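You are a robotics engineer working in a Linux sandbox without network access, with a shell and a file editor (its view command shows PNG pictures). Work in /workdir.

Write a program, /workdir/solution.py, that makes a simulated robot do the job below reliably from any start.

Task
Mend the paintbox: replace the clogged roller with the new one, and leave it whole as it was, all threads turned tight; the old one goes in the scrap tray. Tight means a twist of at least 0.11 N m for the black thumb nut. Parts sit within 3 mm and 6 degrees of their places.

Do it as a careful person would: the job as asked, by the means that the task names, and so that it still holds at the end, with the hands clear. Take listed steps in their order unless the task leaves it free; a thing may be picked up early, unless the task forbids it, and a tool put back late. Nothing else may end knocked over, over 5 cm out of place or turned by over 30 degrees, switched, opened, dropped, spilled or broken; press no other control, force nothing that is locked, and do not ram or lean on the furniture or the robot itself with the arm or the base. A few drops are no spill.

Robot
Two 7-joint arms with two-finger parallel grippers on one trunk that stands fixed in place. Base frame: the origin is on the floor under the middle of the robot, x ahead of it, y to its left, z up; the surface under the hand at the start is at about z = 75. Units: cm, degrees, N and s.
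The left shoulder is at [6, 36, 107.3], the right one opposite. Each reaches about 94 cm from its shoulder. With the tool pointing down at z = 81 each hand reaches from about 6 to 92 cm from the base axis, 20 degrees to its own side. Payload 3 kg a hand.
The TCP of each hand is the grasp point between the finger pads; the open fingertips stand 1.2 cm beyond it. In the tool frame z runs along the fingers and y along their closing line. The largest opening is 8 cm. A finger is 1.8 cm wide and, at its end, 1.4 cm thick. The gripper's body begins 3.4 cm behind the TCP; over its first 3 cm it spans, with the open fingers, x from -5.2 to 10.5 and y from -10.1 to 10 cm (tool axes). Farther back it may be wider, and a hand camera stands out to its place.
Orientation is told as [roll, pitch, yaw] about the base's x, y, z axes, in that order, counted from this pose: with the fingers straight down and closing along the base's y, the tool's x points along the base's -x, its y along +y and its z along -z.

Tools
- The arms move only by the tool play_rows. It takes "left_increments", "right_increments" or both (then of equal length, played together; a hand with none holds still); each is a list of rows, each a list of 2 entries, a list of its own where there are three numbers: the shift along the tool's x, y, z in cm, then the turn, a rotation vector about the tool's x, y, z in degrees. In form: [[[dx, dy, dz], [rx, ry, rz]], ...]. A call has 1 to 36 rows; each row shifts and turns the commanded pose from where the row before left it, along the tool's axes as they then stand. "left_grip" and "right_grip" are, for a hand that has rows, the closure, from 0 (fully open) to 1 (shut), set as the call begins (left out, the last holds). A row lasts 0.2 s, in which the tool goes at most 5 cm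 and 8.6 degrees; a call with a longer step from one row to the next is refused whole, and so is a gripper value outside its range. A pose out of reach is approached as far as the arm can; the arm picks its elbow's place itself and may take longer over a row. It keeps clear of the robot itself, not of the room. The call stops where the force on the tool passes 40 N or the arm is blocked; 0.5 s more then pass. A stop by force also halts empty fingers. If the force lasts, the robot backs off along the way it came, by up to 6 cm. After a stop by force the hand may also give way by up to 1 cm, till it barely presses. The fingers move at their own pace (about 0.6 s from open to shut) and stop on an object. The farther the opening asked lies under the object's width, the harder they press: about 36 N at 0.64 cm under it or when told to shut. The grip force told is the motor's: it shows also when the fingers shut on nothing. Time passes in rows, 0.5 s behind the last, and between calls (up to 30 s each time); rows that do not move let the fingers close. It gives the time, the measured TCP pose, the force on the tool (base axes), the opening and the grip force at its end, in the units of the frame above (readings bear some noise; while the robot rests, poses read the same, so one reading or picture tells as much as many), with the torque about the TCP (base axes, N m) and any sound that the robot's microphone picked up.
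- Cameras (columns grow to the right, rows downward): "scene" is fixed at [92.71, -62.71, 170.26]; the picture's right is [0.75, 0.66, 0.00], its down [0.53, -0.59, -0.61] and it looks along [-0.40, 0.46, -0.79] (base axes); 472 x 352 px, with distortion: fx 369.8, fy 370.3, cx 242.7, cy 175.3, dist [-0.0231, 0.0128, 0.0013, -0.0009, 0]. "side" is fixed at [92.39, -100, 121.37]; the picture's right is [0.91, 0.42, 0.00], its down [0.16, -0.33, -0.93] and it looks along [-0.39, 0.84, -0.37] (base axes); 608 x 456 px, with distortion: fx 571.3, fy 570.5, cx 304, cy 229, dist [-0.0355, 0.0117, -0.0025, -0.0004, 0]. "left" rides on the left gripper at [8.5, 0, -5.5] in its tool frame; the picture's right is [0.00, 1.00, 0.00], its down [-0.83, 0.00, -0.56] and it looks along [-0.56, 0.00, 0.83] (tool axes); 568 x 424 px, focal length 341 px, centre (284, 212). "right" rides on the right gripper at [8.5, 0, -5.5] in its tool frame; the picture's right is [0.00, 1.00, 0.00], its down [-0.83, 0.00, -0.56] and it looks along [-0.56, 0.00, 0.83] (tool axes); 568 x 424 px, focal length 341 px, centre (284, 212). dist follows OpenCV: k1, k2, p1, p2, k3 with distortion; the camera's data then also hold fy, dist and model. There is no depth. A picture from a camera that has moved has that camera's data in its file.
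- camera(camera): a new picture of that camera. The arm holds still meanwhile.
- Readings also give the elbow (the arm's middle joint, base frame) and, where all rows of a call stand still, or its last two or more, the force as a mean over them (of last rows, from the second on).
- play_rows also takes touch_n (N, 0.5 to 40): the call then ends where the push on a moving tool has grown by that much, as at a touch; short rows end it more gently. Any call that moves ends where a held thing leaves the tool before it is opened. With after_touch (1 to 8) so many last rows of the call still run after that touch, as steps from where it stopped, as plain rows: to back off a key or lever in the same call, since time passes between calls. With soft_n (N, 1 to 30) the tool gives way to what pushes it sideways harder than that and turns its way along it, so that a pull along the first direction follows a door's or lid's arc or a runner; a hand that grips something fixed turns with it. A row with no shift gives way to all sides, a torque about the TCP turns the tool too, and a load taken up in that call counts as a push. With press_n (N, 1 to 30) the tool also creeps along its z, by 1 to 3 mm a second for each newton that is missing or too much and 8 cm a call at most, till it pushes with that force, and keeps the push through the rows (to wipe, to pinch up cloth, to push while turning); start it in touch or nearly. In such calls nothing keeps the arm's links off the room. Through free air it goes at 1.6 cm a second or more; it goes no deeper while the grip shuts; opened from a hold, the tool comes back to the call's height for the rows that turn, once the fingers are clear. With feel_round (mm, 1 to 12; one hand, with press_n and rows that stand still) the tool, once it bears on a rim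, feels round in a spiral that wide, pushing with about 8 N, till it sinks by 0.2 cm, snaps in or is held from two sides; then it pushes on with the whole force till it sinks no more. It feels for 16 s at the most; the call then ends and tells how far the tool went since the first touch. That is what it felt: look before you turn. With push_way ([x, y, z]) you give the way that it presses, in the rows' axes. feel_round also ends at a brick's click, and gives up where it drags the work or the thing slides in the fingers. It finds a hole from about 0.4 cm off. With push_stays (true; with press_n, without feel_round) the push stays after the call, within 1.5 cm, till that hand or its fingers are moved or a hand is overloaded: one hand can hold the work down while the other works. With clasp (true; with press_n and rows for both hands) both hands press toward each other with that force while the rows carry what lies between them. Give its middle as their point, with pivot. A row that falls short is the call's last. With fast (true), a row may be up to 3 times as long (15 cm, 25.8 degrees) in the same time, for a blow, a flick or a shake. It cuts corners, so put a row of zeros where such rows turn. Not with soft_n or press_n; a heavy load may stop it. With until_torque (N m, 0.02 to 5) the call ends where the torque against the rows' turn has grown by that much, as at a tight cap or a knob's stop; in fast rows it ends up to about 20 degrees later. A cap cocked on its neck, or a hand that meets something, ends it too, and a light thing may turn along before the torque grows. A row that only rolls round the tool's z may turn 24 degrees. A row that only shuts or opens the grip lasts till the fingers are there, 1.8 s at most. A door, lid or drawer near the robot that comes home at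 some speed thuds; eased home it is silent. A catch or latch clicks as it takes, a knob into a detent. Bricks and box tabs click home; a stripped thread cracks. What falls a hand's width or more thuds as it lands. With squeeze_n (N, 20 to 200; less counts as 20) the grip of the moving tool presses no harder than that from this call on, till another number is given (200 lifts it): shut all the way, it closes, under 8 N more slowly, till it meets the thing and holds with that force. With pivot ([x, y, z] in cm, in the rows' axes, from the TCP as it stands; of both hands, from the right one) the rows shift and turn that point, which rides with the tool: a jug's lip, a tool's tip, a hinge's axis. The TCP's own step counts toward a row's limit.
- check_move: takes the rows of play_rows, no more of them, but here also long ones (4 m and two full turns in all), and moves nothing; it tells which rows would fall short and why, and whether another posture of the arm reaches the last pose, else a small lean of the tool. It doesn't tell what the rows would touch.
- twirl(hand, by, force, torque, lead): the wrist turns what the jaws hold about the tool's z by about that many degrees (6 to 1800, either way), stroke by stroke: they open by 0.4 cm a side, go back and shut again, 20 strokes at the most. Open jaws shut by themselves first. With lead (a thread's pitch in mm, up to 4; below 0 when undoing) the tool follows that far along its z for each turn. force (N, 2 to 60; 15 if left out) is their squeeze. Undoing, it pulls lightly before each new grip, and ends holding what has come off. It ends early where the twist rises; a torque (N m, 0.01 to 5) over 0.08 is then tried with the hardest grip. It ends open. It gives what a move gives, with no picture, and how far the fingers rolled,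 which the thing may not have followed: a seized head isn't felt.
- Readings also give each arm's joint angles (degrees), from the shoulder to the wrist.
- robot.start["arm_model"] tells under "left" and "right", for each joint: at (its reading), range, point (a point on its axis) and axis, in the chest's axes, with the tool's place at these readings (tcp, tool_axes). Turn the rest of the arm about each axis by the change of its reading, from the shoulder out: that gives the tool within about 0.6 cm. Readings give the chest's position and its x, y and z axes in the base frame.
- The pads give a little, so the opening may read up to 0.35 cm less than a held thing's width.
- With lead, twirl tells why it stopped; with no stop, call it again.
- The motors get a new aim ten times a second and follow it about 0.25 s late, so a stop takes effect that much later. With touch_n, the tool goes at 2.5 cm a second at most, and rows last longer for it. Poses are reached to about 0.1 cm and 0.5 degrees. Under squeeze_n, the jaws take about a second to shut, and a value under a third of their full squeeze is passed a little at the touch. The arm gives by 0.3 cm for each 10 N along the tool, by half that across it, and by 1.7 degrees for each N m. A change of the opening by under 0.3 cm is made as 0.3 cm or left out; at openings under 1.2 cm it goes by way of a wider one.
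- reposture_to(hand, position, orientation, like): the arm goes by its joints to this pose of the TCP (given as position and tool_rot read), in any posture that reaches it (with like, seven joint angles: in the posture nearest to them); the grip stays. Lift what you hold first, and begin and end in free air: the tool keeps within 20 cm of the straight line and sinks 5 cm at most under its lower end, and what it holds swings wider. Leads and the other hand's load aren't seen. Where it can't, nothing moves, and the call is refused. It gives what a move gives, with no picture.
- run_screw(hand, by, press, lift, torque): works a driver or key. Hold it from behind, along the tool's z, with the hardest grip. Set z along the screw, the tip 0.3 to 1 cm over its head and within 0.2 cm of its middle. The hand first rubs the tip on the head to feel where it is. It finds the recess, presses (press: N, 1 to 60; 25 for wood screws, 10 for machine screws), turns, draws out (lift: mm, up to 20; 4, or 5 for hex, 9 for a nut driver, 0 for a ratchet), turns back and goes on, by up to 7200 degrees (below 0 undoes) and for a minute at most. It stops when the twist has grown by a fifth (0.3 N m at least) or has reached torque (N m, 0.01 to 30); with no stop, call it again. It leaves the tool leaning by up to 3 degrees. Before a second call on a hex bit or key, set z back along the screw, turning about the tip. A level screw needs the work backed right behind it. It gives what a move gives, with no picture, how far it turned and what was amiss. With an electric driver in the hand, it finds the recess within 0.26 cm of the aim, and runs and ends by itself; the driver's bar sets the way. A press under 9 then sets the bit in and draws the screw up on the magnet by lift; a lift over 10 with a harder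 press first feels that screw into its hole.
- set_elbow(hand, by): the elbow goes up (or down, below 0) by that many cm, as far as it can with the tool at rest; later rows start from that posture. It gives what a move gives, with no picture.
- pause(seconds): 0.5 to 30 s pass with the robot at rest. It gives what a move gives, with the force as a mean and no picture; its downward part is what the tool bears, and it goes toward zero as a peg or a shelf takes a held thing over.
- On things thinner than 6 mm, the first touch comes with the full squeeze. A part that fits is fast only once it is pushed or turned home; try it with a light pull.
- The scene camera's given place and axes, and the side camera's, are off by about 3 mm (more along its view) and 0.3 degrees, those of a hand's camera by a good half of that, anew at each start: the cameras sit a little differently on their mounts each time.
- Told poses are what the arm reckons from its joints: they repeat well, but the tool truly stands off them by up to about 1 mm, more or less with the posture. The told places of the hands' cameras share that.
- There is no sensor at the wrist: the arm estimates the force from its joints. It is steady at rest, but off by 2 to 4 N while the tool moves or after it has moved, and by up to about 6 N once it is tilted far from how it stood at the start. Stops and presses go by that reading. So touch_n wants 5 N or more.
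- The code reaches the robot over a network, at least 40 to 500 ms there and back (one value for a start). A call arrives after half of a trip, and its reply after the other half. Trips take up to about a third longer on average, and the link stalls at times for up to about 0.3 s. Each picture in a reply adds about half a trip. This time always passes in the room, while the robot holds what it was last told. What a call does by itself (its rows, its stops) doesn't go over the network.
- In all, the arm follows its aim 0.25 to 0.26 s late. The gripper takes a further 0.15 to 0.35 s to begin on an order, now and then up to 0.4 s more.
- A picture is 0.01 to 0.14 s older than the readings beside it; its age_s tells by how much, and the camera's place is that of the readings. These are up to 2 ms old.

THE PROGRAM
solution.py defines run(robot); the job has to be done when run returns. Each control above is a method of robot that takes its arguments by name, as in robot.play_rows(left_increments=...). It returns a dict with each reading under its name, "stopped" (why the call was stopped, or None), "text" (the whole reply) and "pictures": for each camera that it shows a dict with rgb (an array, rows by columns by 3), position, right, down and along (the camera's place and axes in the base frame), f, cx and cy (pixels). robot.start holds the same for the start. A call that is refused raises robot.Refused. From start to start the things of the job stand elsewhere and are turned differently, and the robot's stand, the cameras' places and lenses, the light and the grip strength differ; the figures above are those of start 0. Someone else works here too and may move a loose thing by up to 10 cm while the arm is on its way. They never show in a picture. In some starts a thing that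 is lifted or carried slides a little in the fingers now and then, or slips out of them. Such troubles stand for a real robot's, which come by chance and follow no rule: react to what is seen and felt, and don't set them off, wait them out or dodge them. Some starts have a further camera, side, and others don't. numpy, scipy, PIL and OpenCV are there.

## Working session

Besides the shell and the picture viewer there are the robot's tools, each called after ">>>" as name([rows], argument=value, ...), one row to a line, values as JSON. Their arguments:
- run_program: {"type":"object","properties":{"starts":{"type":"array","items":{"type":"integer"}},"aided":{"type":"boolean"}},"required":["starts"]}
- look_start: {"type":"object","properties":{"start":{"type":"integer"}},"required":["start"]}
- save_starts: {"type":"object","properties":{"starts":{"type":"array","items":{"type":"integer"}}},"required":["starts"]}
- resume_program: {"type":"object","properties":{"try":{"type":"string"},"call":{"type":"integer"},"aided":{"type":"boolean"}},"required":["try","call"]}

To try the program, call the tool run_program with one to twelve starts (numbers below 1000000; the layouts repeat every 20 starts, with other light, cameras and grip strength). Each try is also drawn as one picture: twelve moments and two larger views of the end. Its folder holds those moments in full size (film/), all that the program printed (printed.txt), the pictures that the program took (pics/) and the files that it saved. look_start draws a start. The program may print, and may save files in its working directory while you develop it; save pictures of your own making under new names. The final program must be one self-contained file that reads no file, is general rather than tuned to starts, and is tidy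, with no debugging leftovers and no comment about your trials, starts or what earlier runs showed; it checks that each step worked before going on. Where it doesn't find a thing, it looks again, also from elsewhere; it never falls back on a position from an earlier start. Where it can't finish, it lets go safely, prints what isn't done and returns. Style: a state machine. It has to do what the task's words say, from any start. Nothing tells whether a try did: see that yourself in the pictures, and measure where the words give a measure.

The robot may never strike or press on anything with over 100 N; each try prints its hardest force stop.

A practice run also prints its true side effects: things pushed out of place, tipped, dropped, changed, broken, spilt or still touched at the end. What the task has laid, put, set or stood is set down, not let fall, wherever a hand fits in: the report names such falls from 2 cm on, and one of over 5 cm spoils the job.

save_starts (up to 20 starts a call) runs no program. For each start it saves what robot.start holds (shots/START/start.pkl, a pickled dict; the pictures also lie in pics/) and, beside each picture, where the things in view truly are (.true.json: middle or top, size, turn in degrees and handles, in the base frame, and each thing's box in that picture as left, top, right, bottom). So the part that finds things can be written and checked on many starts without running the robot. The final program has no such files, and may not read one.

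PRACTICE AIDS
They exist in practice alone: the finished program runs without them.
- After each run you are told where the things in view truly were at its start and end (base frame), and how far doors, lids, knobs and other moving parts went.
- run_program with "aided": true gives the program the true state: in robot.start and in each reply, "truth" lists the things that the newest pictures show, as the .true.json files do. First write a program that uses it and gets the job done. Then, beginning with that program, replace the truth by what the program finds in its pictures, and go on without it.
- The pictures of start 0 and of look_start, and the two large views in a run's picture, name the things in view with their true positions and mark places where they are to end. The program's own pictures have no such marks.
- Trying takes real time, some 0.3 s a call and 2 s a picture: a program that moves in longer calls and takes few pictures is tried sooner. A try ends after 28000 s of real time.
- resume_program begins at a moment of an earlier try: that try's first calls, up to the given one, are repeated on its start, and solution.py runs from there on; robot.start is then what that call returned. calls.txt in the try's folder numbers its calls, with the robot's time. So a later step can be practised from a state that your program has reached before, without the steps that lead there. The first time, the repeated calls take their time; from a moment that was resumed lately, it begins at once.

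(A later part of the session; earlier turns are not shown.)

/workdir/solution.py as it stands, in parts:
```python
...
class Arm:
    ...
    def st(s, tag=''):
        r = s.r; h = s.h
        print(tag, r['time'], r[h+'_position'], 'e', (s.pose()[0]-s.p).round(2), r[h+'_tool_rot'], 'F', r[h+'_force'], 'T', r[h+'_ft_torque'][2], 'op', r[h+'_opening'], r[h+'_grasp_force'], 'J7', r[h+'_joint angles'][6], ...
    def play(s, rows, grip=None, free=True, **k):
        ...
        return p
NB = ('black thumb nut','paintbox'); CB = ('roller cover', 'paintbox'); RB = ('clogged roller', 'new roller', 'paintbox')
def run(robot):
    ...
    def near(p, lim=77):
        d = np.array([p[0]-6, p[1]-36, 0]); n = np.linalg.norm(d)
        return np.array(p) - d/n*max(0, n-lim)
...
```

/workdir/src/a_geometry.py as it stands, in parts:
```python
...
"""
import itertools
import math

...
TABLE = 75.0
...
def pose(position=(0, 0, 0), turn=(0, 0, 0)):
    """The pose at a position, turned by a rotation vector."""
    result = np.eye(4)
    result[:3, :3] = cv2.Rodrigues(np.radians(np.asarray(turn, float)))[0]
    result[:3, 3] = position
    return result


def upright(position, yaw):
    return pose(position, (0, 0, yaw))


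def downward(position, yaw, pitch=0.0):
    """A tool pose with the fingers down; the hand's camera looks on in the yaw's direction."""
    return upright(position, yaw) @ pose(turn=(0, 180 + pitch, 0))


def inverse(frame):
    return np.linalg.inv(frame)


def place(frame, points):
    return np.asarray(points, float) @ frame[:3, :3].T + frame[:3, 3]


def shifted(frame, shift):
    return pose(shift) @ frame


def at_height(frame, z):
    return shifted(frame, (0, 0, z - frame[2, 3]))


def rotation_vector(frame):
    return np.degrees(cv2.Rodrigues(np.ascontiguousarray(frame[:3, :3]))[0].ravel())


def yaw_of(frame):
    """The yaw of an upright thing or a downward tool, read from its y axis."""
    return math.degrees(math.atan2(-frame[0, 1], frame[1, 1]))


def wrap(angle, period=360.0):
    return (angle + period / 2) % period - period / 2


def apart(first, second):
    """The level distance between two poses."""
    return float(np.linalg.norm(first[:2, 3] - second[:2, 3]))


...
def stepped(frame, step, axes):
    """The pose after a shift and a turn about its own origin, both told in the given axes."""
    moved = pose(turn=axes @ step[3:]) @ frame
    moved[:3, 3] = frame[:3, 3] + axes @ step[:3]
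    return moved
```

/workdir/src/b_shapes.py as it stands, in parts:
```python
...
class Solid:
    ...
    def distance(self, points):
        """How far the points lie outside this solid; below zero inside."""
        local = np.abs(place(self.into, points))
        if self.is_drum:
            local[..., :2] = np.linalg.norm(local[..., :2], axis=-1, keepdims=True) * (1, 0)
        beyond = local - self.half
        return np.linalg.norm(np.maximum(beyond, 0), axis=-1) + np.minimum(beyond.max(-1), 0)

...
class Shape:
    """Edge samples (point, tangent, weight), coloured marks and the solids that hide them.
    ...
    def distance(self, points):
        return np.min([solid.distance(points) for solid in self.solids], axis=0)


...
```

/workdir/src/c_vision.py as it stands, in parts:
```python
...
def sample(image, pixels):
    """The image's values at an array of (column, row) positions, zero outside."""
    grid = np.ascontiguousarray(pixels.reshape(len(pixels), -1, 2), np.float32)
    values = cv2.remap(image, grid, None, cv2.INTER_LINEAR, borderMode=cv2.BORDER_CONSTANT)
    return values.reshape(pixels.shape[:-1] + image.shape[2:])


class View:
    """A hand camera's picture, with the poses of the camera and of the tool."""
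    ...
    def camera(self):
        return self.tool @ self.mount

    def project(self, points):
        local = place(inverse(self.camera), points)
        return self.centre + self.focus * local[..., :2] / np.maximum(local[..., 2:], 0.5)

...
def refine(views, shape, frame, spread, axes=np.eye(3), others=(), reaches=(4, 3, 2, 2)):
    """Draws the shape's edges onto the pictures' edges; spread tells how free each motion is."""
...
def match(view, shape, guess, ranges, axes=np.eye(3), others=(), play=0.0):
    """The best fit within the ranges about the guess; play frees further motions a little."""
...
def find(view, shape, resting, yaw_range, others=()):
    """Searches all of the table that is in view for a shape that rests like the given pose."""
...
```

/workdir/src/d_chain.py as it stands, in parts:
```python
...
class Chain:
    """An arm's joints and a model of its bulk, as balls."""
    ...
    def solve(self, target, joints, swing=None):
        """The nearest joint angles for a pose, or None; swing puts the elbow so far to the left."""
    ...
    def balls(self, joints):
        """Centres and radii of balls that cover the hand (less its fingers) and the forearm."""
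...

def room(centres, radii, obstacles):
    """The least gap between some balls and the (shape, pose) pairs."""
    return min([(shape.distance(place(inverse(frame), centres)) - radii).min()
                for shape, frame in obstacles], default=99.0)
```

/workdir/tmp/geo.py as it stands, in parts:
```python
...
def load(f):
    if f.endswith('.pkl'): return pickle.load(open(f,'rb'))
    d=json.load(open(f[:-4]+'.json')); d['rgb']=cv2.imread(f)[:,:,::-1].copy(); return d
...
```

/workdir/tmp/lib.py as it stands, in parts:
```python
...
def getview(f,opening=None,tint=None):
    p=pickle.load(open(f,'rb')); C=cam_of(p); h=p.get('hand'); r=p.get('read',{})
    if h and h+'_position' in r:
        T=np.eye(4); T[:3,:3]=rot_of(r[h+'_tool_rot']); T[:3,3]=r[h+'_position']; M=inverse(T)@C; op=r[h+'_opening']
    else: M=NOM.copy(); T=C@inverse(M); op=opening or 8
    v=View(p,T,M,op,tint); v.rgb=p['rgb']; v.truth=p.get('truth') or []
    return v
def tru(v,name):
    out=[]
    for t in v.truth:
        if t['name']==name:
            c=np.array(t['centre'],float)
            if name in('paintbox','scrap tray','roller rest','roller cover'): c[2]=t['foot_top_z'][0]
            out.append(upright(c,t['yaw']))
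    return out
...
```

```bash
cd /workdir; python3 - <<'E'
s=open('src/d_chain.py').read()
i=s.index('def room(centres')
s=s[:i].rstrip()+'''

    def off_middle(self, tool):
        """How far the tool's yaw lies from the middle of the turn that the wrist has there."""
        return wrap(yaw_of(tool) - self.middle_yaw(tool))

    def middle_yaw(self, tool):
        out = tool[:3, 3] - self.shoulder
        return math.degrees(math.atan2(out[1], out[0])) + 45 * self.inward

    def between(self, start, goal, step, turn):
        """Poses on the straight way to the goal, turning the way round that the wrist can."""
        spin = sum(sign * (self.middle_yaw(tool) + self.off_middle(tool))
                   for sign, tool in ((1, goal), (-1, start)))
        tilt = rotation_vector(inverse(pose(turn=spin * Z) @ start) @ goal)
        motion = np.r_[goal[:3, 3] - start[:3, 3], spin * Z]
        count = math.ceil(max(np.linalg.norm(motion[:3]) / step,
                              (abs(spin) + np.linalg.norm(tilt)) / turn, 0.5))
        return [stepped(start, motion * share, np.eye(3)) @ pose(turn=tilt * share)
                for share in np.arange(1, count + 1) / count]


# ---------------------------------------------------------------- planning

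CARRY_Z, OVER_ALL_Z = 84.5, 107.0
GOOD_ROOM, LEAST_ROOM = 2.5, 0.7

Way = collections.namedtuple("Way", "room joints tool corners")
NO_WAY = Way(-99.0, None, None, [])


def roomiest(options):
    """The first option with room enough, else the one with the most."""
    best = NO_WAY
    for option in options:
        if option.room >= GOOD_ROOM:
            return option
        best = option if option.room > best.room else best
    return best


def rolled(tool, angle):
    return tool @ pose(turn=angle * Z)


class Planner:
    """Rehearses an arm's moves among the tall and the low things, as (shape, pose) pairs."""

    def __init__(self, chain, tall, low):
        self.chain = chain
        self.obstacles = [(shape, inverse(frame), weight)
                          for group, weight in ((tall, 1), (low, 3)) for shape, frame in group]

    def room(self, joints):
        """The least gap round the arm.  Low things may come closer; a stretched arm has none."""
        centres, radii = self.chain.balls(joints)
        lowest = (centres[:, 2] - radii).min()
        gaps = [weight * (shape.distance(place(into, centres)) - radii).min()
                for shape, into, weight in self.obstacles if weight == 1 or lowest < CARRY_Z - 1]
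        return min(gaps + [(joints[3] - 33) / 6, 3 * (lowest - TABLE - 1)])

    def follow(self, way, corners):
        """The way, carried on in straight lines through the corners."""
        room, joints, tool, _ = way
        for corner in corners:
            for tool in self.chain.between(tool, corner, 5, 25) if room > 0 else ():
                joints = self.chain.solve(tool, joints)
                room = -99.0 if joints is None else min(room, self.room(joints))
                if room <= 0:
                    return NO_WAY
        return Way(room, joints, tool, way.corners + corners)

    def route(self, way, goal):
        """The way, carried on to the goal over the low things and round the tall ones."""
        if way.room <= 0 or apart(way.tool, goal) < 0.5 and min(way.tool[2, 3], goal[2, 3]) > CARRY_Z - 0.3:
            return self.follow(way, [goal])
        start, end = (at_height(tool, max(tool[2, 3], CARRY_Z)) for tool in (way.tool, goal))
        top = max(start[2, 3], end[2, 3])

        def corners(level, detour):
            leave, arrive = shifted(start, detour), shifted(end, detour)
            return [start, leave, at_height(leave, level), at_height(arrive, level), arrive, end, goal]

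        ways = (self.follow(Way(99.0, *way[1:3], []), corners(level, np.array(detour)))
                for level in sorted({top, max(top, OVER_ALL_Z)})
                for detour in ((0, 0, 0), (0, 8, 0), (-6, -5, 0)))
        best = roomiest(ways)
        return Way(min(way.room, best.room), best.joints, best.tool, way.corners + best.corners)

    def visit(self, way, tool, stroke):
        """The way, carried on to a place of work, through the hand's stroke there and up again."""
        sweep = [rolled(tool, side * stroke / 2) for side in (1, -1)]
        if way.room <= 0 or abs(self.chain.off_middle(tool)) + stroke / 2 > 170:
            return NO_WAY
        return self.follow(self.route(way, tool), sweep + [at_height(tool, max(tool[2, 3], CARRY_Z))])
'''
open('src/d_chain.py','w').write(s)
s=open('src/a_geometry.py').read().replace("import itertools\n","import collections\nimport itertools\n")
open('src/a_geometry.py','w').write(s)
E
cat > src/e_arm.py <<'E'


# ---------------------------------------------------------------- the arms

class Trouble(Exception):
    """A step didn't work."""


class Lost(Trouble):
    """A thing isn't where it was last seen."""

    def __init__(self, thing):
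        super().__init__(f"the {thing.name} isn't where it was")
        self.thing = thing


def camera_pose(picture):
    left, _, right = np.linalg.svd(np.transpose([picture[axis] for axis in ("right", "down", "along")]))
    frame = pose(picture["position"])
    frame[:3, :3] = left @ right
    return frame


class Arm:
    """One arm with its gripper and camera.  It keeps track of its aim, the commanded pose."""
    MOST_ROWS, FULL_OPENING = 36, 8.0

    def __init__(self, robot, hand):
        self.robot, self.hand, self.reading = robot, hand, robot.start
        self.side = 1 if hand == "left" else -1
        self.chain = Chain(robot.start, hand)
        self.aim = self.tool
        self.told_mount = inverse(self.tool) @ camera_pose(robot.start["pictures"][hand])
        self.mount, self.tint, self.calibrated = self.told_mount, None, False

    def read(self, name):
        return np.array(self.reading[f"{self.hand}_{name}"], float)

    @property
    def tool(self):
        roll, pitch, yaw = self.read("tool_rot")
        return downward(self.read("position"), yaw, pitch) @ pose(turn=-roll * X)

    @property
    def opening(self):
        return float(self.read("opening"))

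    @property
    def way(self):
        return Way(99.0, self.read("joint angles"), self.aim, [])

    def play(self, poses, opening=None, **options):
        """Takes the tool through the poses; tells whether a touch ended the move."""
        if opening is not None:
            options[f"{self.hand}_grip"] = 1 - opening / self.FULL_OPENING
        for first in range(0, len(poses), self.MOST_ROWS):
            rows = []
            for goal in poses[first:first + self.MOST_ROWS]:
                step = inverse(self.aim) @ goal
                shift, turn = step[:3, 3].round(2), rotation_vector(step).round(1)
                self.aim = self.aim @ pose(shift, turn)
                rows.append([shift.tolist(), turn.tolist()])
            self.reading = self.robot.play_rows(**{f"{self.hand}_increments": rows}, **options)
            stopped = self.reading["stopped"]
            log_call(self, rows, options)  # DEBUG
            self._mind_aim(stopped or "press_n" in options)
            if stopped and "as much as was asked" not in stopped and "feel_round" not in options:
                raise Trouble(stopped)
            if stopped:
                return True
        return False

    def _mind_aim(self, reset):
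        """After a stop or a press the aim is the measured pose; else it is drawn toward it."""
        error = np.r_[(self.tool - self.aim)[:3, 3], rotation_vector(self.tool @ inverse(self.aim))]
        astray = np.linalg.norm(error[:3]) > 0.3 or np.linalg.norm(error[3:]) > 1.5
        self.aim = stepped(self.aim, error * (1.0 if reset or astray else 0.15), np.eye(3))

    def move(self, *corners, step=3.5, **options):
        poses = []
        for corner in corners:
            start = poses[-1] if poses else self.aim
            if not np.allclose(start, corner, atol=0.004):
                poses += self.chain.between(start, corner, step, 8.0)
        return self.play(poses, **options)

    def roll(self, angle, sink=0.0, rests=0, **options):
        """Rolls the tool about its z, which turns a nut down for an angle above zero."""
        count = math.ceil(abs(angle) / 23)
        shares = [k / count for k in range(1, count + 1)] + [1.0] * rests
        return self.play([self.aim @ pose(sink * k * Z, angle * k * Z) for k in shares], **options)

    def open(self, opening):
        self.play([self.aim], opening)

    def shut(self, squeeze):
        self.play([self.aim], 0.0, squeeze_n=squeeze)

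    def lower(self, goal, step, touch):
        """Goes gently down to the goal, or till it touches; tells how far above the goal it is."""
        for firmness in (touch, touch + 3):
            if not self.move(goal, step=step, touch_n=firmness) or self.tool[2, 3] < goal[2, 3] + 0.35:
                break
        return self.tool[2, 3] - goal[2, 3]

    def take_posture(self, joints):
        """Takes another posture of the arm, with the tool at the same pose."""
        if np.abs(joints - self.read("joint angles")).max() > 4:
            self.reading = self.robot.reposture_to(
                hand=self.hand, position=self.read("position").tolist(),
                orientation=self.read("tool_rot").tolist(), like=joints.round(1).tolist())
            self.aim = self.tool
            log_posture(self, joints)  # DEBUG

    def look(self):
        self.play([self.aim])
        reply = self.robot.camera(camera=self.hand)
        picture = reply["pictures"][self.hand]
        tool = camera_pose(picture) @ inverse(self.told_mount)
        view = View(picture, tool, self.mount, self.opening, self.tint)
        self.tint = view.tint
        log_look(self, view, reply)  # DEBUG
        return view
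E
ls runs/010_start21 runs/010_start21/pics | head -40; cat runs/010_start21/pics/$(ls runs/010_start21/pics | grep json | tail -1); head -5 runs/010_start21/calls.txt
```

```text
runs/010_start21:
box0.pkl
box1.pkl
box2.pkl
calls.txt
film
film.png
joints.pkl
left_s0.pkl
left_s1.pkl
left_s2.pkl
new0.pkl
new1.pkl
pics
printed.txt
right_s0.pkl
right_s1.pkl
right_s2.pkl
solution.py
tray0.pkl

runs/010_start21/pics:
000_left.json
000_left.png
000_right.json
000_right.png
000_scene.json
000_scene.png
000_side.json
000_side.png
005_right.json
005_right.png
007_right.json
007_right.png
009_right.json
009_right.png
012_left.json
012_left.png
014_left.json
014_left.png
{"position": [33.25, 29.86, 96.44], "right": [0.0014, 1.0, -0.0016], "down": [0.8275, -0.0003, 0.5614], "along": [0.5614, -0.0021, -0.8275], "f": 340.7, "cx": 284.0, "cy": 212.0, "age_s": 0.034}1 1.6 s play_rows
2 3.2 s play_rows
3 5.2 s play_rows
4 5.5 s camera
5 6.8 s play_rows
```

```bash
cd /workdir; cat > src/f_things.py <<'E'


# ---------------------------------------------------------------- the things of the job

def held(depth, yaw):
    """A part's pose in the tool's frame, with the part's origin so far beyond the TCP."""
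    return inverse(downward(depth * Z, yaw))


def spins(step):
    return [pose(turn=angle * Z) for angle in range(0, 360, step)]


class Thing:
    """Something that stands on the table and may hold parts.  It has no frame until it is found."""

    def __init__(self, name, bare, yaw, yaw_range):
        self.name, self.bare, self.yaw_range = name, bare, yaw_range
        self.resting = upright(TABLE * Z, yaw)
        self.frame, self.parts = None, []

    def shape_with(self, parts):
        shape = Shape(self.bare.key or next((part.shape.key for part in parts), "wood"))
        shape.add(self.bare, np.eye(4))
        for part in parts:
            shape.add(part.shape, part.local)
        return shape

    @property
    def shape(self):
        return self.shape_with(self.parts)

    @property
    def levelled(self):
        return upright((*self.frame[:2, 3], TABLE), yaw_of(self.frame))


class Part:
    """A part of the paintbox.  Its local pose is told in the frame of what holds it."""
    SQUEEZE = 30

    def __init__(self, name, shape, home):
        self.name, self.shape, self.home = name, shape, home
        self.holder, self.local = None, home

    @property
    def frame(self):
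        return self.holder.frame @ self.local

    @frame.setter
    def frame(self, frame):
        self.local = inverse(self.holder.frame) @ frame

    def give_to(self, holder, local):
        if self.holder:
            self.holder.parts.remove(self)
        holder.parts.append(self)
        self.holder, self.local = holder, local


class Nut(Part):
    WIDTH, OPENING, SQUEEZE, HOVER, LYING_Z, REACH, YAW_PLAY = 2.15, 2.75, 20, 2.0, NUT_HALF, 0.0, 0
    GRIPS = [held(0.75, 0)]
    THREAD, PITCH = 0.6, 0.1
    tight = True


class Cover(Part):
    WIDTH, OPENING, HOVER, LYING_Z, REACH, YAW_PLAY = 3.35, 4.6, 2.3, 0.0, 4.0, 6
    GRIPS = [held(1.95, 0), held(1.95, 180)]


class Roller(Part):
    WIDTH, OPENING, HOVER, LYING_Z, REACH, YAW_PLAY = 3.15, 4.0, 3.0, DRUM_RADIUS, 0.0, 10
    GRIPS = [held(0.4, -90), held(0.4, 90)]


class BareMat:
    """How far each point of the table lies from anything but bare mat, as a view shows it."""
    CELL, CORNER, CELLS = 0.5, np.array([15.0, -45.0]), (120, 200)

    def __init__(self, view):
        mat = cv2.morphologyEx(view.colours["mat"], cv2.MORPH_CLOSE, np.ones((7, 7)))
        self.points = self.CORNER + self.CELL * np.dstack(np.indices(self.CELLS))
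        bare = sample(mat, view.project(np.dstack([self.points, np.full(self.CELLS, TABLE)]))) > 0.4
        self.clearance = self.CELL * cv2.distanceTransform(
            np.pad(bare, 1).astype(np.uint8), cv2.DIST_L2, 5)[1:-1, 1:-1]

    def frames_for(self, part, near):
        """Poses in which the part can lie on the bare mat, the nearest to a pose first."""
        spots = self.points[::5, ::5][self.clearance[::5, ::5] > 4.5]
        for spot in sorted(spots, key=lambda spot: np.linalg.norm(spot - near[:2, 3]))[:60]:
            frames = [pose((*spot, TABLE + part.LYING_Z)) @ spin for spin in spins(45)]
            ends = [place(frame, [part.REACH * X, -part.REACH * X])[:, :2] for frame in frames]
            clear = sample(self.clearance, ((np.array(ends) - self.CORNER) / self.CELL)[..., ::-1])
            yield [frame for frame, gaps in zip(frames, clear) if gaps.min() > 4.3]
E
cat > src/g_job.py <<'E'


# ---------------------------------------------------------------- the job

HIGH_Z = 120.0
VANTAGES = [(50, 21), (42, 4), (46, 34), (58, 8)]
ELBOW_SWINGS = (0, 10, 20, -10)
STROKES = (270, 180, 90)
FOUND, SEEN = 0.5, 0.45
BOX_PLAY = np.array([0, 0, 0.3, 0.3, 0.3, 0])
TIGHT_TWIST = 0.15
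MOST_TROUBLES = 14

Stance = collections.namedtuple("Stance", "room way local stroke")
Plan = collections.namedtuple("Plan", "room arm joints grip stance")


class Job:
    """The state machine.  Each state is a method that returns the next one."""

    def __init__(self, robot):
        self.robot = robot
        self.arms = [Arm(robot, "left"), Arm(robot, "right")]
        self.arm = self.arms[0]
        self.table, self.hand = Thing("table", Shape(), 0, 0), Thing("hand", Shape(), 0, 0)
        self.table.frame = np.eye(4)
        self.box, self.tray = Thing("paintbox", BODY, 90, 90), Thing("scrap tray", TRAY, 0, 45)
        self.rest = Thing("roller rest", REST, 90, 90)
        self.leaflet, self.press = Thing("leaflet", LEAFLET, 0, 20), Thing("press", PRESS, 0, 0)
        self.cover = Cover("cover", COVER, pose(BODY_TOP * Z))
        self.old = Roller("clogged roller", OLD_ROLLER, pose(AXLE_Z * Z))
        self.new = Roller("new roller", NEW_ROLLER, pose(AXLE_Z * Z))
        self.nuts = [Nut(name, NUT, pose((side * STUD_X, 0, COVER_TOP + NUT_HALF)))
                     for name, side in (("first nut", -1), ("second nut", 1))]
        for part in (self.old, self.cover, *self.nuts):
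            part.give_to(self.box, part.home)
        self.new.give_to(self.rest, pose(REST_AXLE_Z * Z))
        self.part = self.target = self.grip = self.stance = self.mat = self.trouble = None
        self.heights, self.turned, self.failed_puts = [], 0.0, 0

    def run(self):
        state, troubles = self.survey, 0
        while state:
            try:
                log_state(self, state)  # DEBUG
                state = state()
            except (Trouble, self.robot.Refused) as trouble:
                print(f"Trouble in state {state.__name__}: {trouble}")
                self.trouble, troubles = trouble, troubles + 1
                state = None if state == self.give_up else (
                    self.recover if troubles <= MOST_TROUBLES else self.give_up)
        undone = [f"the {part.name} isn't done" for part, _ in self.tasks()]
        print("Not finished: " + "; ".join(undone) if undone else "The paintbox is mended.")

    # ------------------------------------------------------------ what is known

    def tasks(self):
        """The (part, where it goes) pairs that are due, in their order."""
        closing = (self.cover, *self.nuts)
        tasks = [(self.old, self.tray)] if self.old.holder is not self.tray else []
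        if self.new.holder is self.box:
            return tasks + [(part, self.box) for part in closing
                            if part.holder is not self.box or part in self.nuts and not part.tight]
        return ([(part, self.table) for part in closing[::-1] if part.holder is self.box]
                + tasks + [(self.new, self.box)])

    def low_things(self, *left_out):
        """The (shape, pose) pairs of the known things on the table and in the hand."""
        holders = [thing for thing in (self.box, self.tray, self.rest) if thing.frame is not None]
        parts = [part for holder in (*holders, self.table, self.hand) for part in holder.parts]
        return ([(thing.bare, thing.frame) for thing in holders if thing not in left_out]
                + [(part.shape, part.frame) for part in parts if part not in left_out])

    def planner(self, arm):
        tall = [(thing.bare, thing.frame) for thing in (self.leaflet, self.press)
                if thing.frame is not None]
        return Planner(arm.chain, tall, self.low_things(self.part))

    # ------------------------------------------------------------ moving and looking

    def travel(self, goal, **options):
        way = self.planner(self.arm).route(self.arm.way, goal)
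        if way.room < LEAST_ROOM / 2:
            raise Trouble("the arm has no free way")
        self.arm.move(*way.corners, **options)

    @staticmethod
    def overview(arm):
        return downward((45, 6 * arm.side, 117), 0, 20)

    def park(self, arm):
        self.arm = arm
        self.travel(downward((33, 45 * arm.side, HIGH_Z), 0))

    def look(self):
        """A new view; it also tells how a held part sits in the fingers."""
        view = self.arm.look()
        self.hand.frame = view.tool
        for part in self.hand.parts:
            self.check_grip()
            ranges = (0 if part in self.nuts else 0.5, 0, 0.5, 0, 10, 0)
            fit = match(view, part.shape, part.frame, ranges, view.tool[:3, :3],
                        play=np.array([0, 0.02, 0, 0.3, 0, 0.3]))
            log_fit(self, part, fit, "in hand")  # DEBUG
            if fit.support < 0.5:
                raise Trouble(f"the {part.name} doesn't sit right in the fingers")
            part.frame = fit.frame
        return view

    def check_grip(self):
        if abs(self.arm.opening - self.part.WIDTH) > 0.25:
            raise Trouble(f"the fingers don't hold the {self.part.name}")

    def sight(self, thing, view, reach=1.2):
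        """Finds a thing or a lying part again, near to where it was."""
        if isinstance(thing, Part):
            guess, yaw, play, left_out = thing.frame, thing.YAW_PLAY, 0.0, [thing]
        else:
            guess, yaw, play, left_out = thing.levelled, 6, BOX_PLAY, [thing, *thing.parts]
        fit = match(view, thing.shape, guess, (reach, reach, 0, 0, 0, yaw),
                    others=self.low_things(*left_out), play=play)
        log_fit(self, thing, fit, "sight")  # DEBUG
        if fit.support < SEEN or fit.colour < 0.15:
            raise Lost(thing)
        thing.frame = fit.frame

    def gauge_box(self, views):
        """The box's pose from the edges of its body and nuts; the cover and the roller have play."""
        nuts = [nut for nut in self.nuts if nut.holder is self.box]
        shape, others = self.box.shape_with(nuts), self.low_things(self.box, *nuts)
        before = self.box.frame  # DEBUG
        self.box.frame = refine(views, shape, self.box.frame, BOX_PLAY + (0.3, 0.3, 0, 0, 0, 2),
                                others=others, reaches=(3, 2, 2))
        log_gauge(self, views, shape, others, before)  # DEBUG

    def line_up(self, thing, tool_pose):
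        """Brings the hand just over its work, by a look from above and one from close by.
        The box is first seen with the hand turned across it.  Returns the close view."""
        above = at_height(tool_pose(), CARRY_Z)
        if thing is self.box:
            planner = self.planner(self.arm)
            asides = [rolled(above, angle) for angle in sorted(
                (90, -90), key=lambda angle: abs(self.arm.chain.off_middle(rolled(above, angle))))]
            asides += [above @ pose(7 * side * Y) for side in (1, -1)] + [above]
            above = roomiest(planner.route(self.arm.way, aside) for aside in asides).tool
            if above is None:
                raise Trouble("the arm has no free way")
        self.travel(above)
        first = self.look()
        self.sight(thing, first)
        self.travel(shifted(tool_pose(), self.part.HOVER * Z))
        second = self.look()
        if thing is self.box:
            self.gauge_box([first, second])
            if Fit(second, thing.shape, thing.frame, self.low_things(thing, *thing.parts)).support < SEEN:
                raise Lost(thing)
        else:
            self.sight(thing, second, 0.5)
        return second

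    # ------------------------------------------------------------ planning

    def best_stance(self, planner, way, holder, choices, grip):
        """The roomiest way for the hand to work on the part at one of its local poses in a holder;
        the choices come in groups, the better ones first."""
        strokes = (0,) if self.part not in self.nuts else STROKES if holder is self.box else (90,)
        way, into_tool = Way(99.0, way.joints, way.tool, []), inverse(grip)

        def stances():
            for group, stroke in itertools.product(choices, strokes):
                tools = [(holder.frame @ local @ into_tool, local) for local in group]
                for tool, local in sorted(tools, key=lambda item: abs(planner.chain.off_middle(item[0]))):
                    visit = planner.visit(way, tool, stroke)
                    yield Stance(visit.room, visit, local, stroke)
        return roomiest(stances())

    def pick_stance(self, planner, way, grip):
        part = self.part
        choices = [[part.local @ spin for spin in spins(30)] if part in self.nuts else [part.local]]
        if part.holder is self.rest:
            choices.append([part.local @ pose(turn=lean * Y) for lean in (-18, 18)])
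        return self.best_stance(planner, way, part.holder, choices, grip)

    def put_stance(self, planner, way, grip):
        part = self.part
        if self.target is self.table:
            choices = self.mat.frames_for(part, self.box.frame)
        elif self.target is self.tray:
            choices = [[pose((TRAY_FLOOR + part.LYING_Z) * Z) @ spin for spin in spins(45)]]
        elif part in self.nuts:
            choices = [[part.home @ spin for spin in spins(30)]]
        else:
            choices = [[part.home @ spin] for spin in spins(360 if part is self.cover else 180)]
        return self.best_stance(planner, way, self.target, choices, grip)

    def plans(self):
        """Ways to take the part and bring it to its target, those of the arm at work first."""
        for arm in sorted(self.arms, key=lambda arm: arm is not self.arm):
            planner, start = self.planner(arm), self.overview(arm)
            for swing in ELBOW_SWINGS:
                joints = arm.chain.solve(start, arm.way.joints, swing)
                for grip in self.part.GRIPS if joints is not None else ():
                    pick = put = self.pick_stance(planner, Way(99.0, joints, start, []), grip)
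                    if pick.room >= LEAST_ROOM and self.part.holder is not self.target:
                        put = self.put_stance(planner, pick.way, grip)
                    yield Plan(min(pick.room, put.room), arm, joints, grip, pick)

    # ------------------------------------------------------------ states: finding things

    def survey(self):
        """Both hands look over the table from high up, from further places while a thing is missing."""
        for arm in self.arms:
            arm.move(at_height(arm.aim, HIGH_Z))
        merits = dict.fromkeys((self.box, self.rest, self.tray, self.leaflet, self.press), FOUND)
        for x, y in VANTAGES:
            missing = [thing for thing, merit in merits.items() if merit <= FOUND]
            for arm in self.arms if missing else ():
                arm.move(downward((x, y * arm.side, HIGH_Z), 0, 20))
                view = arm.look()
                arm.move(downward((33, 45 * arm.side, HIGH_Z), 0))
                for thing in missing:
                    for fit in find(view, thing.shape, thing.resting, thing.yaw_range)[:1]:
                        log_fit(self, thing, fit, "survey")  # DEBUG
                        if fit.merit > merits[thing]:
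                            merits[thing], thing.frame = fit.merit, fit.frame
        for thing in (self.box, self.rest, self.tray):
            if thing.frame is None:
                print(f"The {thing.name} wasn't found.")
                return None
        return self.choose

    def choose(self):
        """Takes the next task, with a new look over the table."""
        self.travel(self.overview(self.arm))
        self.mat = BareMat(self.look())
        if not self.tasks():
            return self.finish
        self.part, self.target = self.tasks()[0]
        self.failed_puts = 0
        return self.plan

    def plan(self):
        """Picks the arm, its posture and its grip for the task."""
        plan = roomiest(self.plans())
        if plan.room < LEAST_ROOM:
            raise Trouble(f"neither arm has room to move the {self.part.name}")
        log_plan(self, plan)  # DEBUG
        if plan.arm is not self.arm:
            self.park(self.arm)
            self.arm = plan.arm
        self.travel(self.overview(self.arm), opening=self.part.OPENING)
        self.arm.take_posture(plan.joints)
        if not self.arm.calibrated:
            return self.calibrate
        self.grip, self.stance, self.part.local = plan.grip, plan.stance, plan.stance.local
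        return self.approach

    def calibrate(self):
        """Finds how the camera truly sits on the hand, by rolling the hand over the box."""
        arm, planner = self.arm, self.planner(self.arm)
        middles = sorted((downward(at_height(self.box.frame, CARRY_Z + 0.5)[:3, 3], yaw)
                          for yaw in range(0, 360, 30)), key=lambda tool: abs(arm.chain.off_middle(tool)))
        stance = roomiest(Stance(planner.visit(arm.way, middle, stroke).room, None, middle, stroke)
                          for stroke in STROKES for middle in middles)
        if stance.room < LEAST_ROOM:
            raise Trouble("the hand has no room over the paintbox")
        self.travel(rolled(stance.local, -stance.stroke / 2))
        views, frames = [], []
        for angle in (0, 1, 1, 1):
            if angle:
                arm.roll(stance.stroke / 3)
            views.append(self.look())
            self.sight(self.box, views[-1])
            frames.append(self.box.frame)
        if max(apart(frame, frames[0]) for frame in frames) > 1.2:
            raise Lost(self.box)
        arm.mount, self.box.frame = calibrate(views, self.box.shape, frames, ())
        arm.calibrated = True
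        log_calibration(self, views)  # DEBUG
        return self.plan

    # ------------------------------------------------------------ states: taking a part

    def approach(self):
        """Brings the open fingers down round the part."""
        part, arm = self.part, self.arm

        def tool_pose():
            return part.frame @ inverse(self.grip)
        self.line_up(self.box if part.holder is self.box else part, tool_pose)
        if abs(arm.lower(tool_pose(), 0.5, 8)) > 0.25:
            raise Trouble(f"the fingers met something beside the {part.name}")
        log_pose(self, tool_pose(), "at part")  # DEBUG
        if part not in self.nuts or part.holder is not self.box:
            return self.grasp
        arm.roll(self.stance.stroke / 2 * (-1 if self.target is self.box else 1))
        self.heights, self.turned = [], 0.0
        return self.screw if self.target is self.box else self.unscrew

    def grasp(self):
        """Shuts the fingers.  A nut is gripped twice, crosswise, which centres it on the hand."""
        part, arm = self.part, self.arm
        if part in self.nuts:
            arm.roll(-45)
            arm.shut(part.SQUEEZE)
            self.check_grip()
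            centred = arm.tool
            arm.open(part.OPENING)
            arm.roll(90)
        arm.shut(part.SQUEEZE)
        self.check_grip()
        if part in self.nuts:
            self.grip = shifted(self.grip, X * (inverse(arm.tool) @ centred)[0, 3])
        return self.lift

    def nut_height(self):
        """How far the nut between the fingers stands above its seat; the box has to stay put."""
        nut, view, before = self.part, self.look(), self.box.frame
        self.gauge_box([view])
        fit = match(view, NUT, nut.frame, (0, 0, 0.4, 0, 0, 0), others=self.low_things(nut))
        log_fit(self, nut, fit, "height")  # DEBUG
        if fit.support < SEEN or abs(wrap(yaw_of(self.box.frame) - yaw_of(before))) > 4:
            raise Trouble(f"the {nut.name} or the paintbox has moved")
        nut.local = at_height(nut.local, (inverse(self.box.frame) @ fit.frame)[2, 3])
        return nut.local[2, 3] - nut.home[2, 3]

    def stroke(self, angle, squeeze, sink):
        self.arm.shut(squeeze)
        self.check_grip()
        self.arm.roll(angle, sink)
        self.turned += abs(angle)

    def level_with_nut(self):
        self.arm.move(at_height(self.arm.aim, (self.part.frame @ inverse(self.grip))[2, 3]))

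    def unscrew(self):
        """One stroke that turns the nut up its stud, until it rises no more."""
        nut, arm = self.part, self.arm
        nut.tight = False
        height = self.nut_height()
        self.heights.append((self.turned, height))
        earlier = [height for turned, height in self.heights if turned <= self.turned - 450]
        log_text(f"turned {self.turned:.0f} height {height:.3f}")  # DEBUG
        if earlier and height - earlier[-1] < 0.05:
            if height < nut.THREAD - 0.15:
                raise Trouble(f"the {nut.name} doesn't turn")
            self.stroke(-45, nut.SQUEEZE, 0)
            return self.lift
        angle, squeeze = (self.stance.stroke, nut.SQUEEZE) if self.turned else (25, 36)
        rise = min(angle / 360 * nut.PITCH, nut.THREAD - (height - self.heights[0][1]))
        self.stroke(-angle, squeeze, -max(rise, 0))
        arm.open(nut.OPENING)
        arm.roll(angle)
        return self.unscrew

    def lift(self):
        part, arm = self.part, self.arm
        self.hand.frame = arm.tool
        part.give_to(self.hand, self.grip)
        arm.move(shifted(arm.aim, part.HOVER * Z), step=0.4)
        arm.move(at_height(arm.aim, CARRY_Z), step=2)
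        self.look()
        return self.carry

    # ------------------------------------------------------------ states: putting a part

    def carry(self):
        """Brings the held part over its target."""
        part, arm = self.part, self.arm
        self.stance = self.put_stance(self.planner(arm), arm.way, part.local)
        if self.stance.room < LEAST_ROOM / 2:
            raise Trouble(f"the hand has no room to put the {part.name} down")
        if self.target is self.table:
            self.travel(shifted(self.put_pose(), part.HOVER * Z))
            self.look()
        else:
            self.line_up(self.target, self.put_pose)
        return self.set_on_stud if part in self.nuts and self.target is self.box else self.set_down

    def put_pose(self):
        return self.target.frame @ self.stance.local @ inverse(self.part.local)

    def set_down(self):
        part, arm, goal = self.part, self.arm, self.put_pose()
        arm.move(shifted(goal, (part.HOVER - 0.3) * Z))
        log_pose(self, goal, "over")  # DEBUG
        left = arm.lower(shifted(goal, -0.25 * Z), 0.15, 6) - 0.25
        log_pose(self, goal, "down")  # DEBUG
        self.check_grip()
        if left > 0.3:
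            raise Trouble(f"the {part.name} met something {left:.1f} cm too high")
        part.give_to(self.target, self.stance.local)
        return self.release

    def set_on_stud(self):
        """Sets the nut on the stud and turns it backward till it sits on the thread's start."""
        nut, arm = self.part, self.arm
        goal = shifted(self.put_pose(), nut.THREAD * Z)
        arm.move(shifted(goal, 0.9 * Z))
        log_pose(self, goal, "over")  # DEBUG
        arm.lower(shifted(goal, -0.15 * Z), 0.15, 6)
        log_pose(self, goal, "down")  # DEBUG
        arm.roll(-self.stance.stroke / 2)
        log_pose(self, goal, "back")  # DEBUG
        self.check_grip()
        if arm.tool[2, 3] - goal[2, 3] > 0.15:
            raise Trouble(f"the {nut.name} didn't go onto its stud")
        self.grip = nut.local
        nut.give_to(self.box, shifted(self.stance.local, nut.THREAD * Z))
        self.heights, self.turned = [], 0.0
        return self.screw

    def screw(self):
        """One stroke that runs the nut down its stud, until it is nearly seated."""
        nut, arm = self.part, self.arm
        height = self.nut_height()
        self.heights.append((self.turned, height))
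        log_text(f"turned {self.turned:.0f} height {height:.3f}")  # DEBUG
        earlier = [height for turned, height in self.heights if turned <= self.turned - 700]
        if earlier and earlier[-1] - height < 0.05:
            raise Trouble(f"the {nut.name} doesn't go down its stud")
        counted = min(nut.THREAD, self.heights[0][1] + 0.05) - self.turned / 360 * nut.PITCH
        angle = min(self.stance.stroke, max(counted, height - 0.08) / nut.PITCH * 360 - 40)
        if angle < 40:
            self.heights, self.turned = [], 0.0
            return self.tighten
        self.stroke(angle, nut.SQUEEZE, angle / 360 * nut.PITCH)
        arm.open(nut.OPENING)
        arm.roll(-angle)
        return self.screw

    def tighten(self):
        """One short, firm stroke; the nut is tight once it has held against two of them."""
        nut, arm = self.part, self.arm
        arm.shut(30)
        self.check_grip()
        log_torque(self, "shut")  # DEBUG
        arm.roll(35, rests=4)
        twist = arm.read("ft_torque")[2]
        log_torque(self, "rolled")  # DEBUG
        arm.play([arm.aim] * 6, nut.OPENING)
        twist -= arm.read("ft_torque")[2]
        log_torque(self, "opened")  # DEBUG
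        arm.roll(-35)
        self.turned += 35
        height = self.nut_height()
        self.heights.append(twist)
        log_text(f"turned {self.turned:.0f} height {height:.3f} twist {twist:.2f}")  # DEBUG
        if len(self.heights) > 1 and min(self.heights[-2:]) >= TIGHT_TWIST and height < 0.12:
            nut.tight = True
            return self.release
        if self.turned > 400:
            nut.tight = True  # DEBUG
            return self.release  # DEBUG
            raise Trouble(f"the {nut.name} doesn't get tight")
        return self.tighten

    def release(self):
        """Lets go, rises, and checks that the part lies where it should."""
        part, arm = self.part, self.arm
        arm.open(part.OPENING)
        arm.move(shifted(arm.aim, (part.HOVER + 0.7) * Z), step=0.7)
        view = self.look()
        if part.holder is not self.box:
            self.sight(part, view)
            return self.choose
        self.sight(self.box, view, 0.5)
        self.gauge_box([view])
        fit = match(view, part.shape, part.frame, (0.3, 0.3, 0.3, 0, 0, 0), others=self.low_things(part),
                    play=np.array([0, 0, 0, 2, 2, part.YAW_PLAY]))
        log_fit(self, part, fit, "seated")  # DEBUG
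        return self.choose

    # ------------------------------------------------------------ states: trouble and the end

    def recover(self):
        return self.give_up

    def finish(self):
        self.park(self.arm)

    def give_up(self):
        return None


def run(robot):
    Job(robot).run()
E
cat > src/z_debug.py <<'E'


# debugging aids (left out of the final build)
import time as _time
_TRUTH = {}
_NAMES = {"paintbox": "paintbox", "scrap tray": "scrap tray", "roller rest": "roller rest", "cover": "roller cover",
          "first nut": "black thumb nut", "second nut": "black thumb nut", "clogged roller": "clogged roller", "new roller": "new roller",
          "leaflet": "leaflet", "press": "rivet press ram"}
_COUNT = [0]
def _r(v, n=2): return np.round(np.asarray(v, float), n).tolist()
def log_text(text): print("    " + text)
def log_call(arm, rows, options):
    r = arm.reading
    extra = " | ".join(l for l in r["text"].split("\n") if not l.startswith(("left_", "right_", "chest", "time")) and "allow" not in l)
    if extra and "as much as was asked" not in extra: print("    !!", r["time"], extra[:300])
def log_posture(arm, joints): print("    posture", arm.hand, _r(joints, 0), "->", _r(arm.read("joint angles"), 0), arm.reading["stopped"])
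def log_look(arm, view, reply):
    _TRUTH["now"] = reply.get("truth") or []
    _COUNT[0] += 1
    import pickle, os
    os.makedirs("views", exist_ok=True)
    ok, png = cv2.imencode(".png", reply["pictures"][arm.hand]["rgb"])
    with open("view_%03d.pkl" % _COUNT[0], "wb") as f:
        pickle.dump(dict(png=png, f=view.focus, centre=view.centre, tool=view.tool, mount=view.mount, opening=arm.opening, tint=view.tint, truth=_TRUTH["now"], hand=arm.hand), f)
def log_state(job, state):
    if state.__name__ not in ("screw", "unscrew", "tighten") or not job.heights:
        print("%.0f %s %s %s" % (max(a.reading["time"] for a in job.arms), state.__name__.upper(), job.part.name if job.part else "", job.arm.hand))
def _truth(thing, frame):
    found = [t for t in _TRUTH.get("now", []) if t["name"] == _NAMES.get(thing.name) and "centre" in t]
    if not found: return ""
    t = min(found, key=lambda t: np.linalg.norm(np.array(t["centre"][:2]) - frame[:2, 3]))
    return "T%s %s/%s" % (t["centre"], t.get("yaw"), t.get("tilt"))
def log_fit(job, thing, fit, what):
    extra = ""
    if what == "in hand":
        local = inverse(job.hand.frame) @ fit.frame
        extra = "grip %s %s" % (_r(local[:3, 3], 3), _r(rotation_vector(local @ inverse(job.grip)), 1))
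    if what == "seated":
        off = inverse(job.box.frame @ thing.local) @ fit.frame
        extra = "off %s %s" % (_r(off[:3, 3]), _r(rotation_vector(off), 1))
    print("    v%d %s %s %s yaw %.1f s%.2f c%.2f v%.2f m%.2f %s %s" % (_COUNT[0], what, thing.name, _r(fit.frame[:3, 3]), yaw_of(fit.frame), fit.support, fit.colour, fit.shown, fit.merit, extra, _truth(thing, fit.frame)))
def log_gauge(job, views, shape, others, before):
    if len(views) < 2: return
    B = job.box.frame
    print("    v%d gauge %s yaw %.2f tilt %s moved %s sup %s whole %.2f %s" % (_COUNT[0], _r(B[:3, 3], 3), yaw_of(B), _r(B[:2, 2] * 57.3), _r((B - before)[:3, 3], 3), [round(Fit(v, shape, B, others).support, 2) for v in views],
          Fit(views[-1], job.box.shape, B, job.low_things(job.box, *job.box.parts)).support, _truth(job.box, B)))
def log_plan(job, plan): print("    plan", plan.arm.hand, "room %.1f" % plan.room, "joints", _r(plan.joints, 0), "stroke", plan.stance.stroke, "cpu %.0f" % _time.process_time())
def log_calibration(job, views):
    arm = job.arm
    print("    mount", _r((arm.mount - arm.told_mount)[:3, 3]), _r(rotation_vector(arm.mount @ inverse(arm.told_mount))), "box", _r(job.box.frame[:3, 3]),
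          [_r((refine([v], job.box.shape, job.box.frame, np.array([1, 1, .2, 0, 0, 2])) - job.box.frame)[:3, 3]) for v in views], _truth(job.box, job.box.frame))
def log_pose(job, goal, what):
    arm = job.arm
    print("    %s err %s %s F %s open %.2f" % (what, _r((arm.tool - goal)[:3, 3]), _r(rotation_vector(arm.tool @ inverse(goal)), 1), _r(arm.read("force"), 1), arm.opening))
def log_torque(job, what):
    arm = job.arm
    _TRUTH["tq"] = _TRUTH.get("tq", "") + " %s T%.2f G%.0f Fz%.1f" % (what, arm.read("ft_torque")[2], arm.read("grasp_force"), arm.read("force")[2])
    if what == "opened": print("   ", _TRUTH.pop("tq"))
E
cat > build.py <<'E'
import glob, sys
final = 'final' in sys.argv
text = ''
for f in sorted(glob.glob('/workdir/src/[a-z]_*.py')):
    if final and 'z_debug' in f: continue
    text += open(f).read()
if final: text = ''.join(l for l in text.splitlines(True) if not l.rstrip().endswith('# DEBUG'))
compile(text, 'solution.py', 'exec')
open('/workdir/solution.py', 'w').write(text)
print(len(text.splitlines()), 'lines; longest', max(map(len, text.splitlines())))
E
python3 - <<'E'
s=open('/workdir/src/z_debug.py').read().replace('    os.makedirs("views", exist_ok=True)\n','')
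open('/workdir/src/z_debug.py','w').write(s)
s=open('/workdir/src/d_chain.py').read()
s=s.replace('''        if way.room <= 0 or abs(self.chain.off_middle(tool)) + stroke / 2 > 170:
            return NO_WAY
''','''        if abs(self.chain.off_middle(tool)) + stroke / 2 > 170:
            return NO_WAY
        joints = self.chain.solve(tool, way.joints)
        if joints is not None and self.room(joints) < -1:
            return NO_WAY
''')
open('/workdir/src/d_chain.py','w').write(s)
E
python3 build.py
cat > tmp/p1.py <<'E'
exec(open('tmp/lib.py').read())
class R:
    class Refused(Exception): pass
def truth(s):
    T={}
    for f in glob.glob(f'shots/{s}/pics/*.true.json'):
        J=json.load(open(f)); J=J if isinstance(J,list) else J['things']
        for t in J: T.setdefault(t['name'],t)
    return T
if __name__=='__main__':
  T=truth(0); print({k:{a:b for a,b in v.items() if a!='box'} for k,v in T.items() if k in('leaflet','scrap tin','scrap tray','paintbox')})
E
python3 tmp/p1.py; cat tmp/k2.py | head -40
```

```text
1486 lines; longest 227
{'paintbox': {'name': 'paintbox', 'centre': [48.9, 2.5, 77.8], 'size': [15.6, 8.4, 5.6], 'yaw': 44.0, 'tilt': 0, 'foot_top_z': [75.0, 80.6]}, 'scrap tin': {'name': 'scrap tin', 'top': [39.8, 23.2, 75.4], 'size': [12.4, 12.4], 'yaw': -59.0}}
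import pickle, json, glob, numpy as np, sys
sys.path.insert(0,'dev')
from base import rot_of
for s in (0,3,7,12,18):
    st=pickle.load(open(f'shots/{s}/start.pkl','rb'))
    for h in ('left','right'):
        p=st['pictures'][h]; R=rot_of(st[h+'_tool_rot'])
        print(s,h,(R.T@(p['position']-np.array(st[h+'_position']))).round(3),(R.T@p['along']).round(4),(R.T@p['right']).round(4),p['f'],p['cx'],p['cy'],p['rgb'].shape, [k for k in p if k not in ('rgb','position','right','down','along','f','cx','cy')])
print(st.keys())
p=pickle.load(open('runs/010_start31/right_s0.pkl','rb'))
for t in p['truth']: print(t)
```

```bash
cd /workdir; cat > tmp/p0.py <<'E'
__name__='x'; exec(open('tmp/p1.py').read())
for s in range(20):
    T=truth(s); print(s,{k[:9]:([round(x,1) for x in (v.get('centre') or v.get('top'))[:2]],v['yaw']) for k,v in T.items() if k in('leaflet','scrap tin','paintbox','new roller','rivet press ram')})
for s in S8:
    v=getview(f'runs/010_start{s}/right_s0.pkl'); F=find(v,LEAFLET,upright(75*Z,0),20)[0]; t=[t for t in v.truth if t['name']=='leaflet']
    print(s,F.frame[:2,3].round(1),round(yaw_of(F.frame),1),t[0]['centre'] if t else None,t[0]['yaw'] if t else None)
E
python3 tmp/p0.py; grep -n -i "leaf" tmp/k*.py tmp/t[5-9].py tmp/sum*.py | cut -c1-260 | head
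```

```text
tmp/k1.py:16:    print(s,'box',g('paintbox'),'new',g('new roller'),'tray',g('scrap tin'),'leaf',g('leaflet'),'dnut %.0f'%dn,'droll %.0f'%np.linalg.norm(np.array(T['new roller']['centre'][:2])-[6,36]) if 'new roller' in T else None, st['left_position'],st['righ
tmp/t5.py:2:def leaf(lean,L):
tmp/t5.py:9:    t=[t for t in v.truth if t['name']=='leaflet'][0]; return upright([*t['centre'][:2],75],t['yaw']+90)@pose((-9.5,0,0))
tmp/t5.py:13:        sh=leaf(lean,L); res.append((np.mean([match(v,sh,T0(vs[0]),(.7,.7,0,0,0,1)).support for vs in VV.values() for v in vs]),lean,L))
tmp/t5.py:14:res.sort(reverse=True); print(res[:6]); _,lean,L=res[0]; sh=leaf(lean,L); ims=[]
tmp/t6.py:3:    v=getview(f'runs/010_start{s}/right_s0.pkl'); t=[t for t in v.truth if t['name']=='leaflet'][0]; print(t)
tmp/t9.py:20:    if 'leaflet' in T: Lf=upright([*T['leaflet']['centre'][:2],75],T['leaflet']['yaw']+90)@pose((-9.6,0,0))
tmp/t9.py:30:                out+=' %5.1f'%min(room(*ch.balls(q),[(LEAFLET,Lf)]) for q in qs) if all(q is not None for q in qs) else '   -- '
tmp/sum2.py:13:    for n in ['paintbox','new roller','scrap tin','leaflet']:Traceback (most recent call last):
  File "/workdir/tmp/p0.py", line 3, in <module>
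    T=truth(s); print(s,{k[:9]:([round(x,1) for x in (v.get('centre') or v.get('top'))[:2]],v['yaw']) for k,v in T.items() if k in('leaflet','scrap tin','paintbox','new roller','rivet press ram')})
                                                                                            ~^^^^^^^
KeyError: 'yaw'
```

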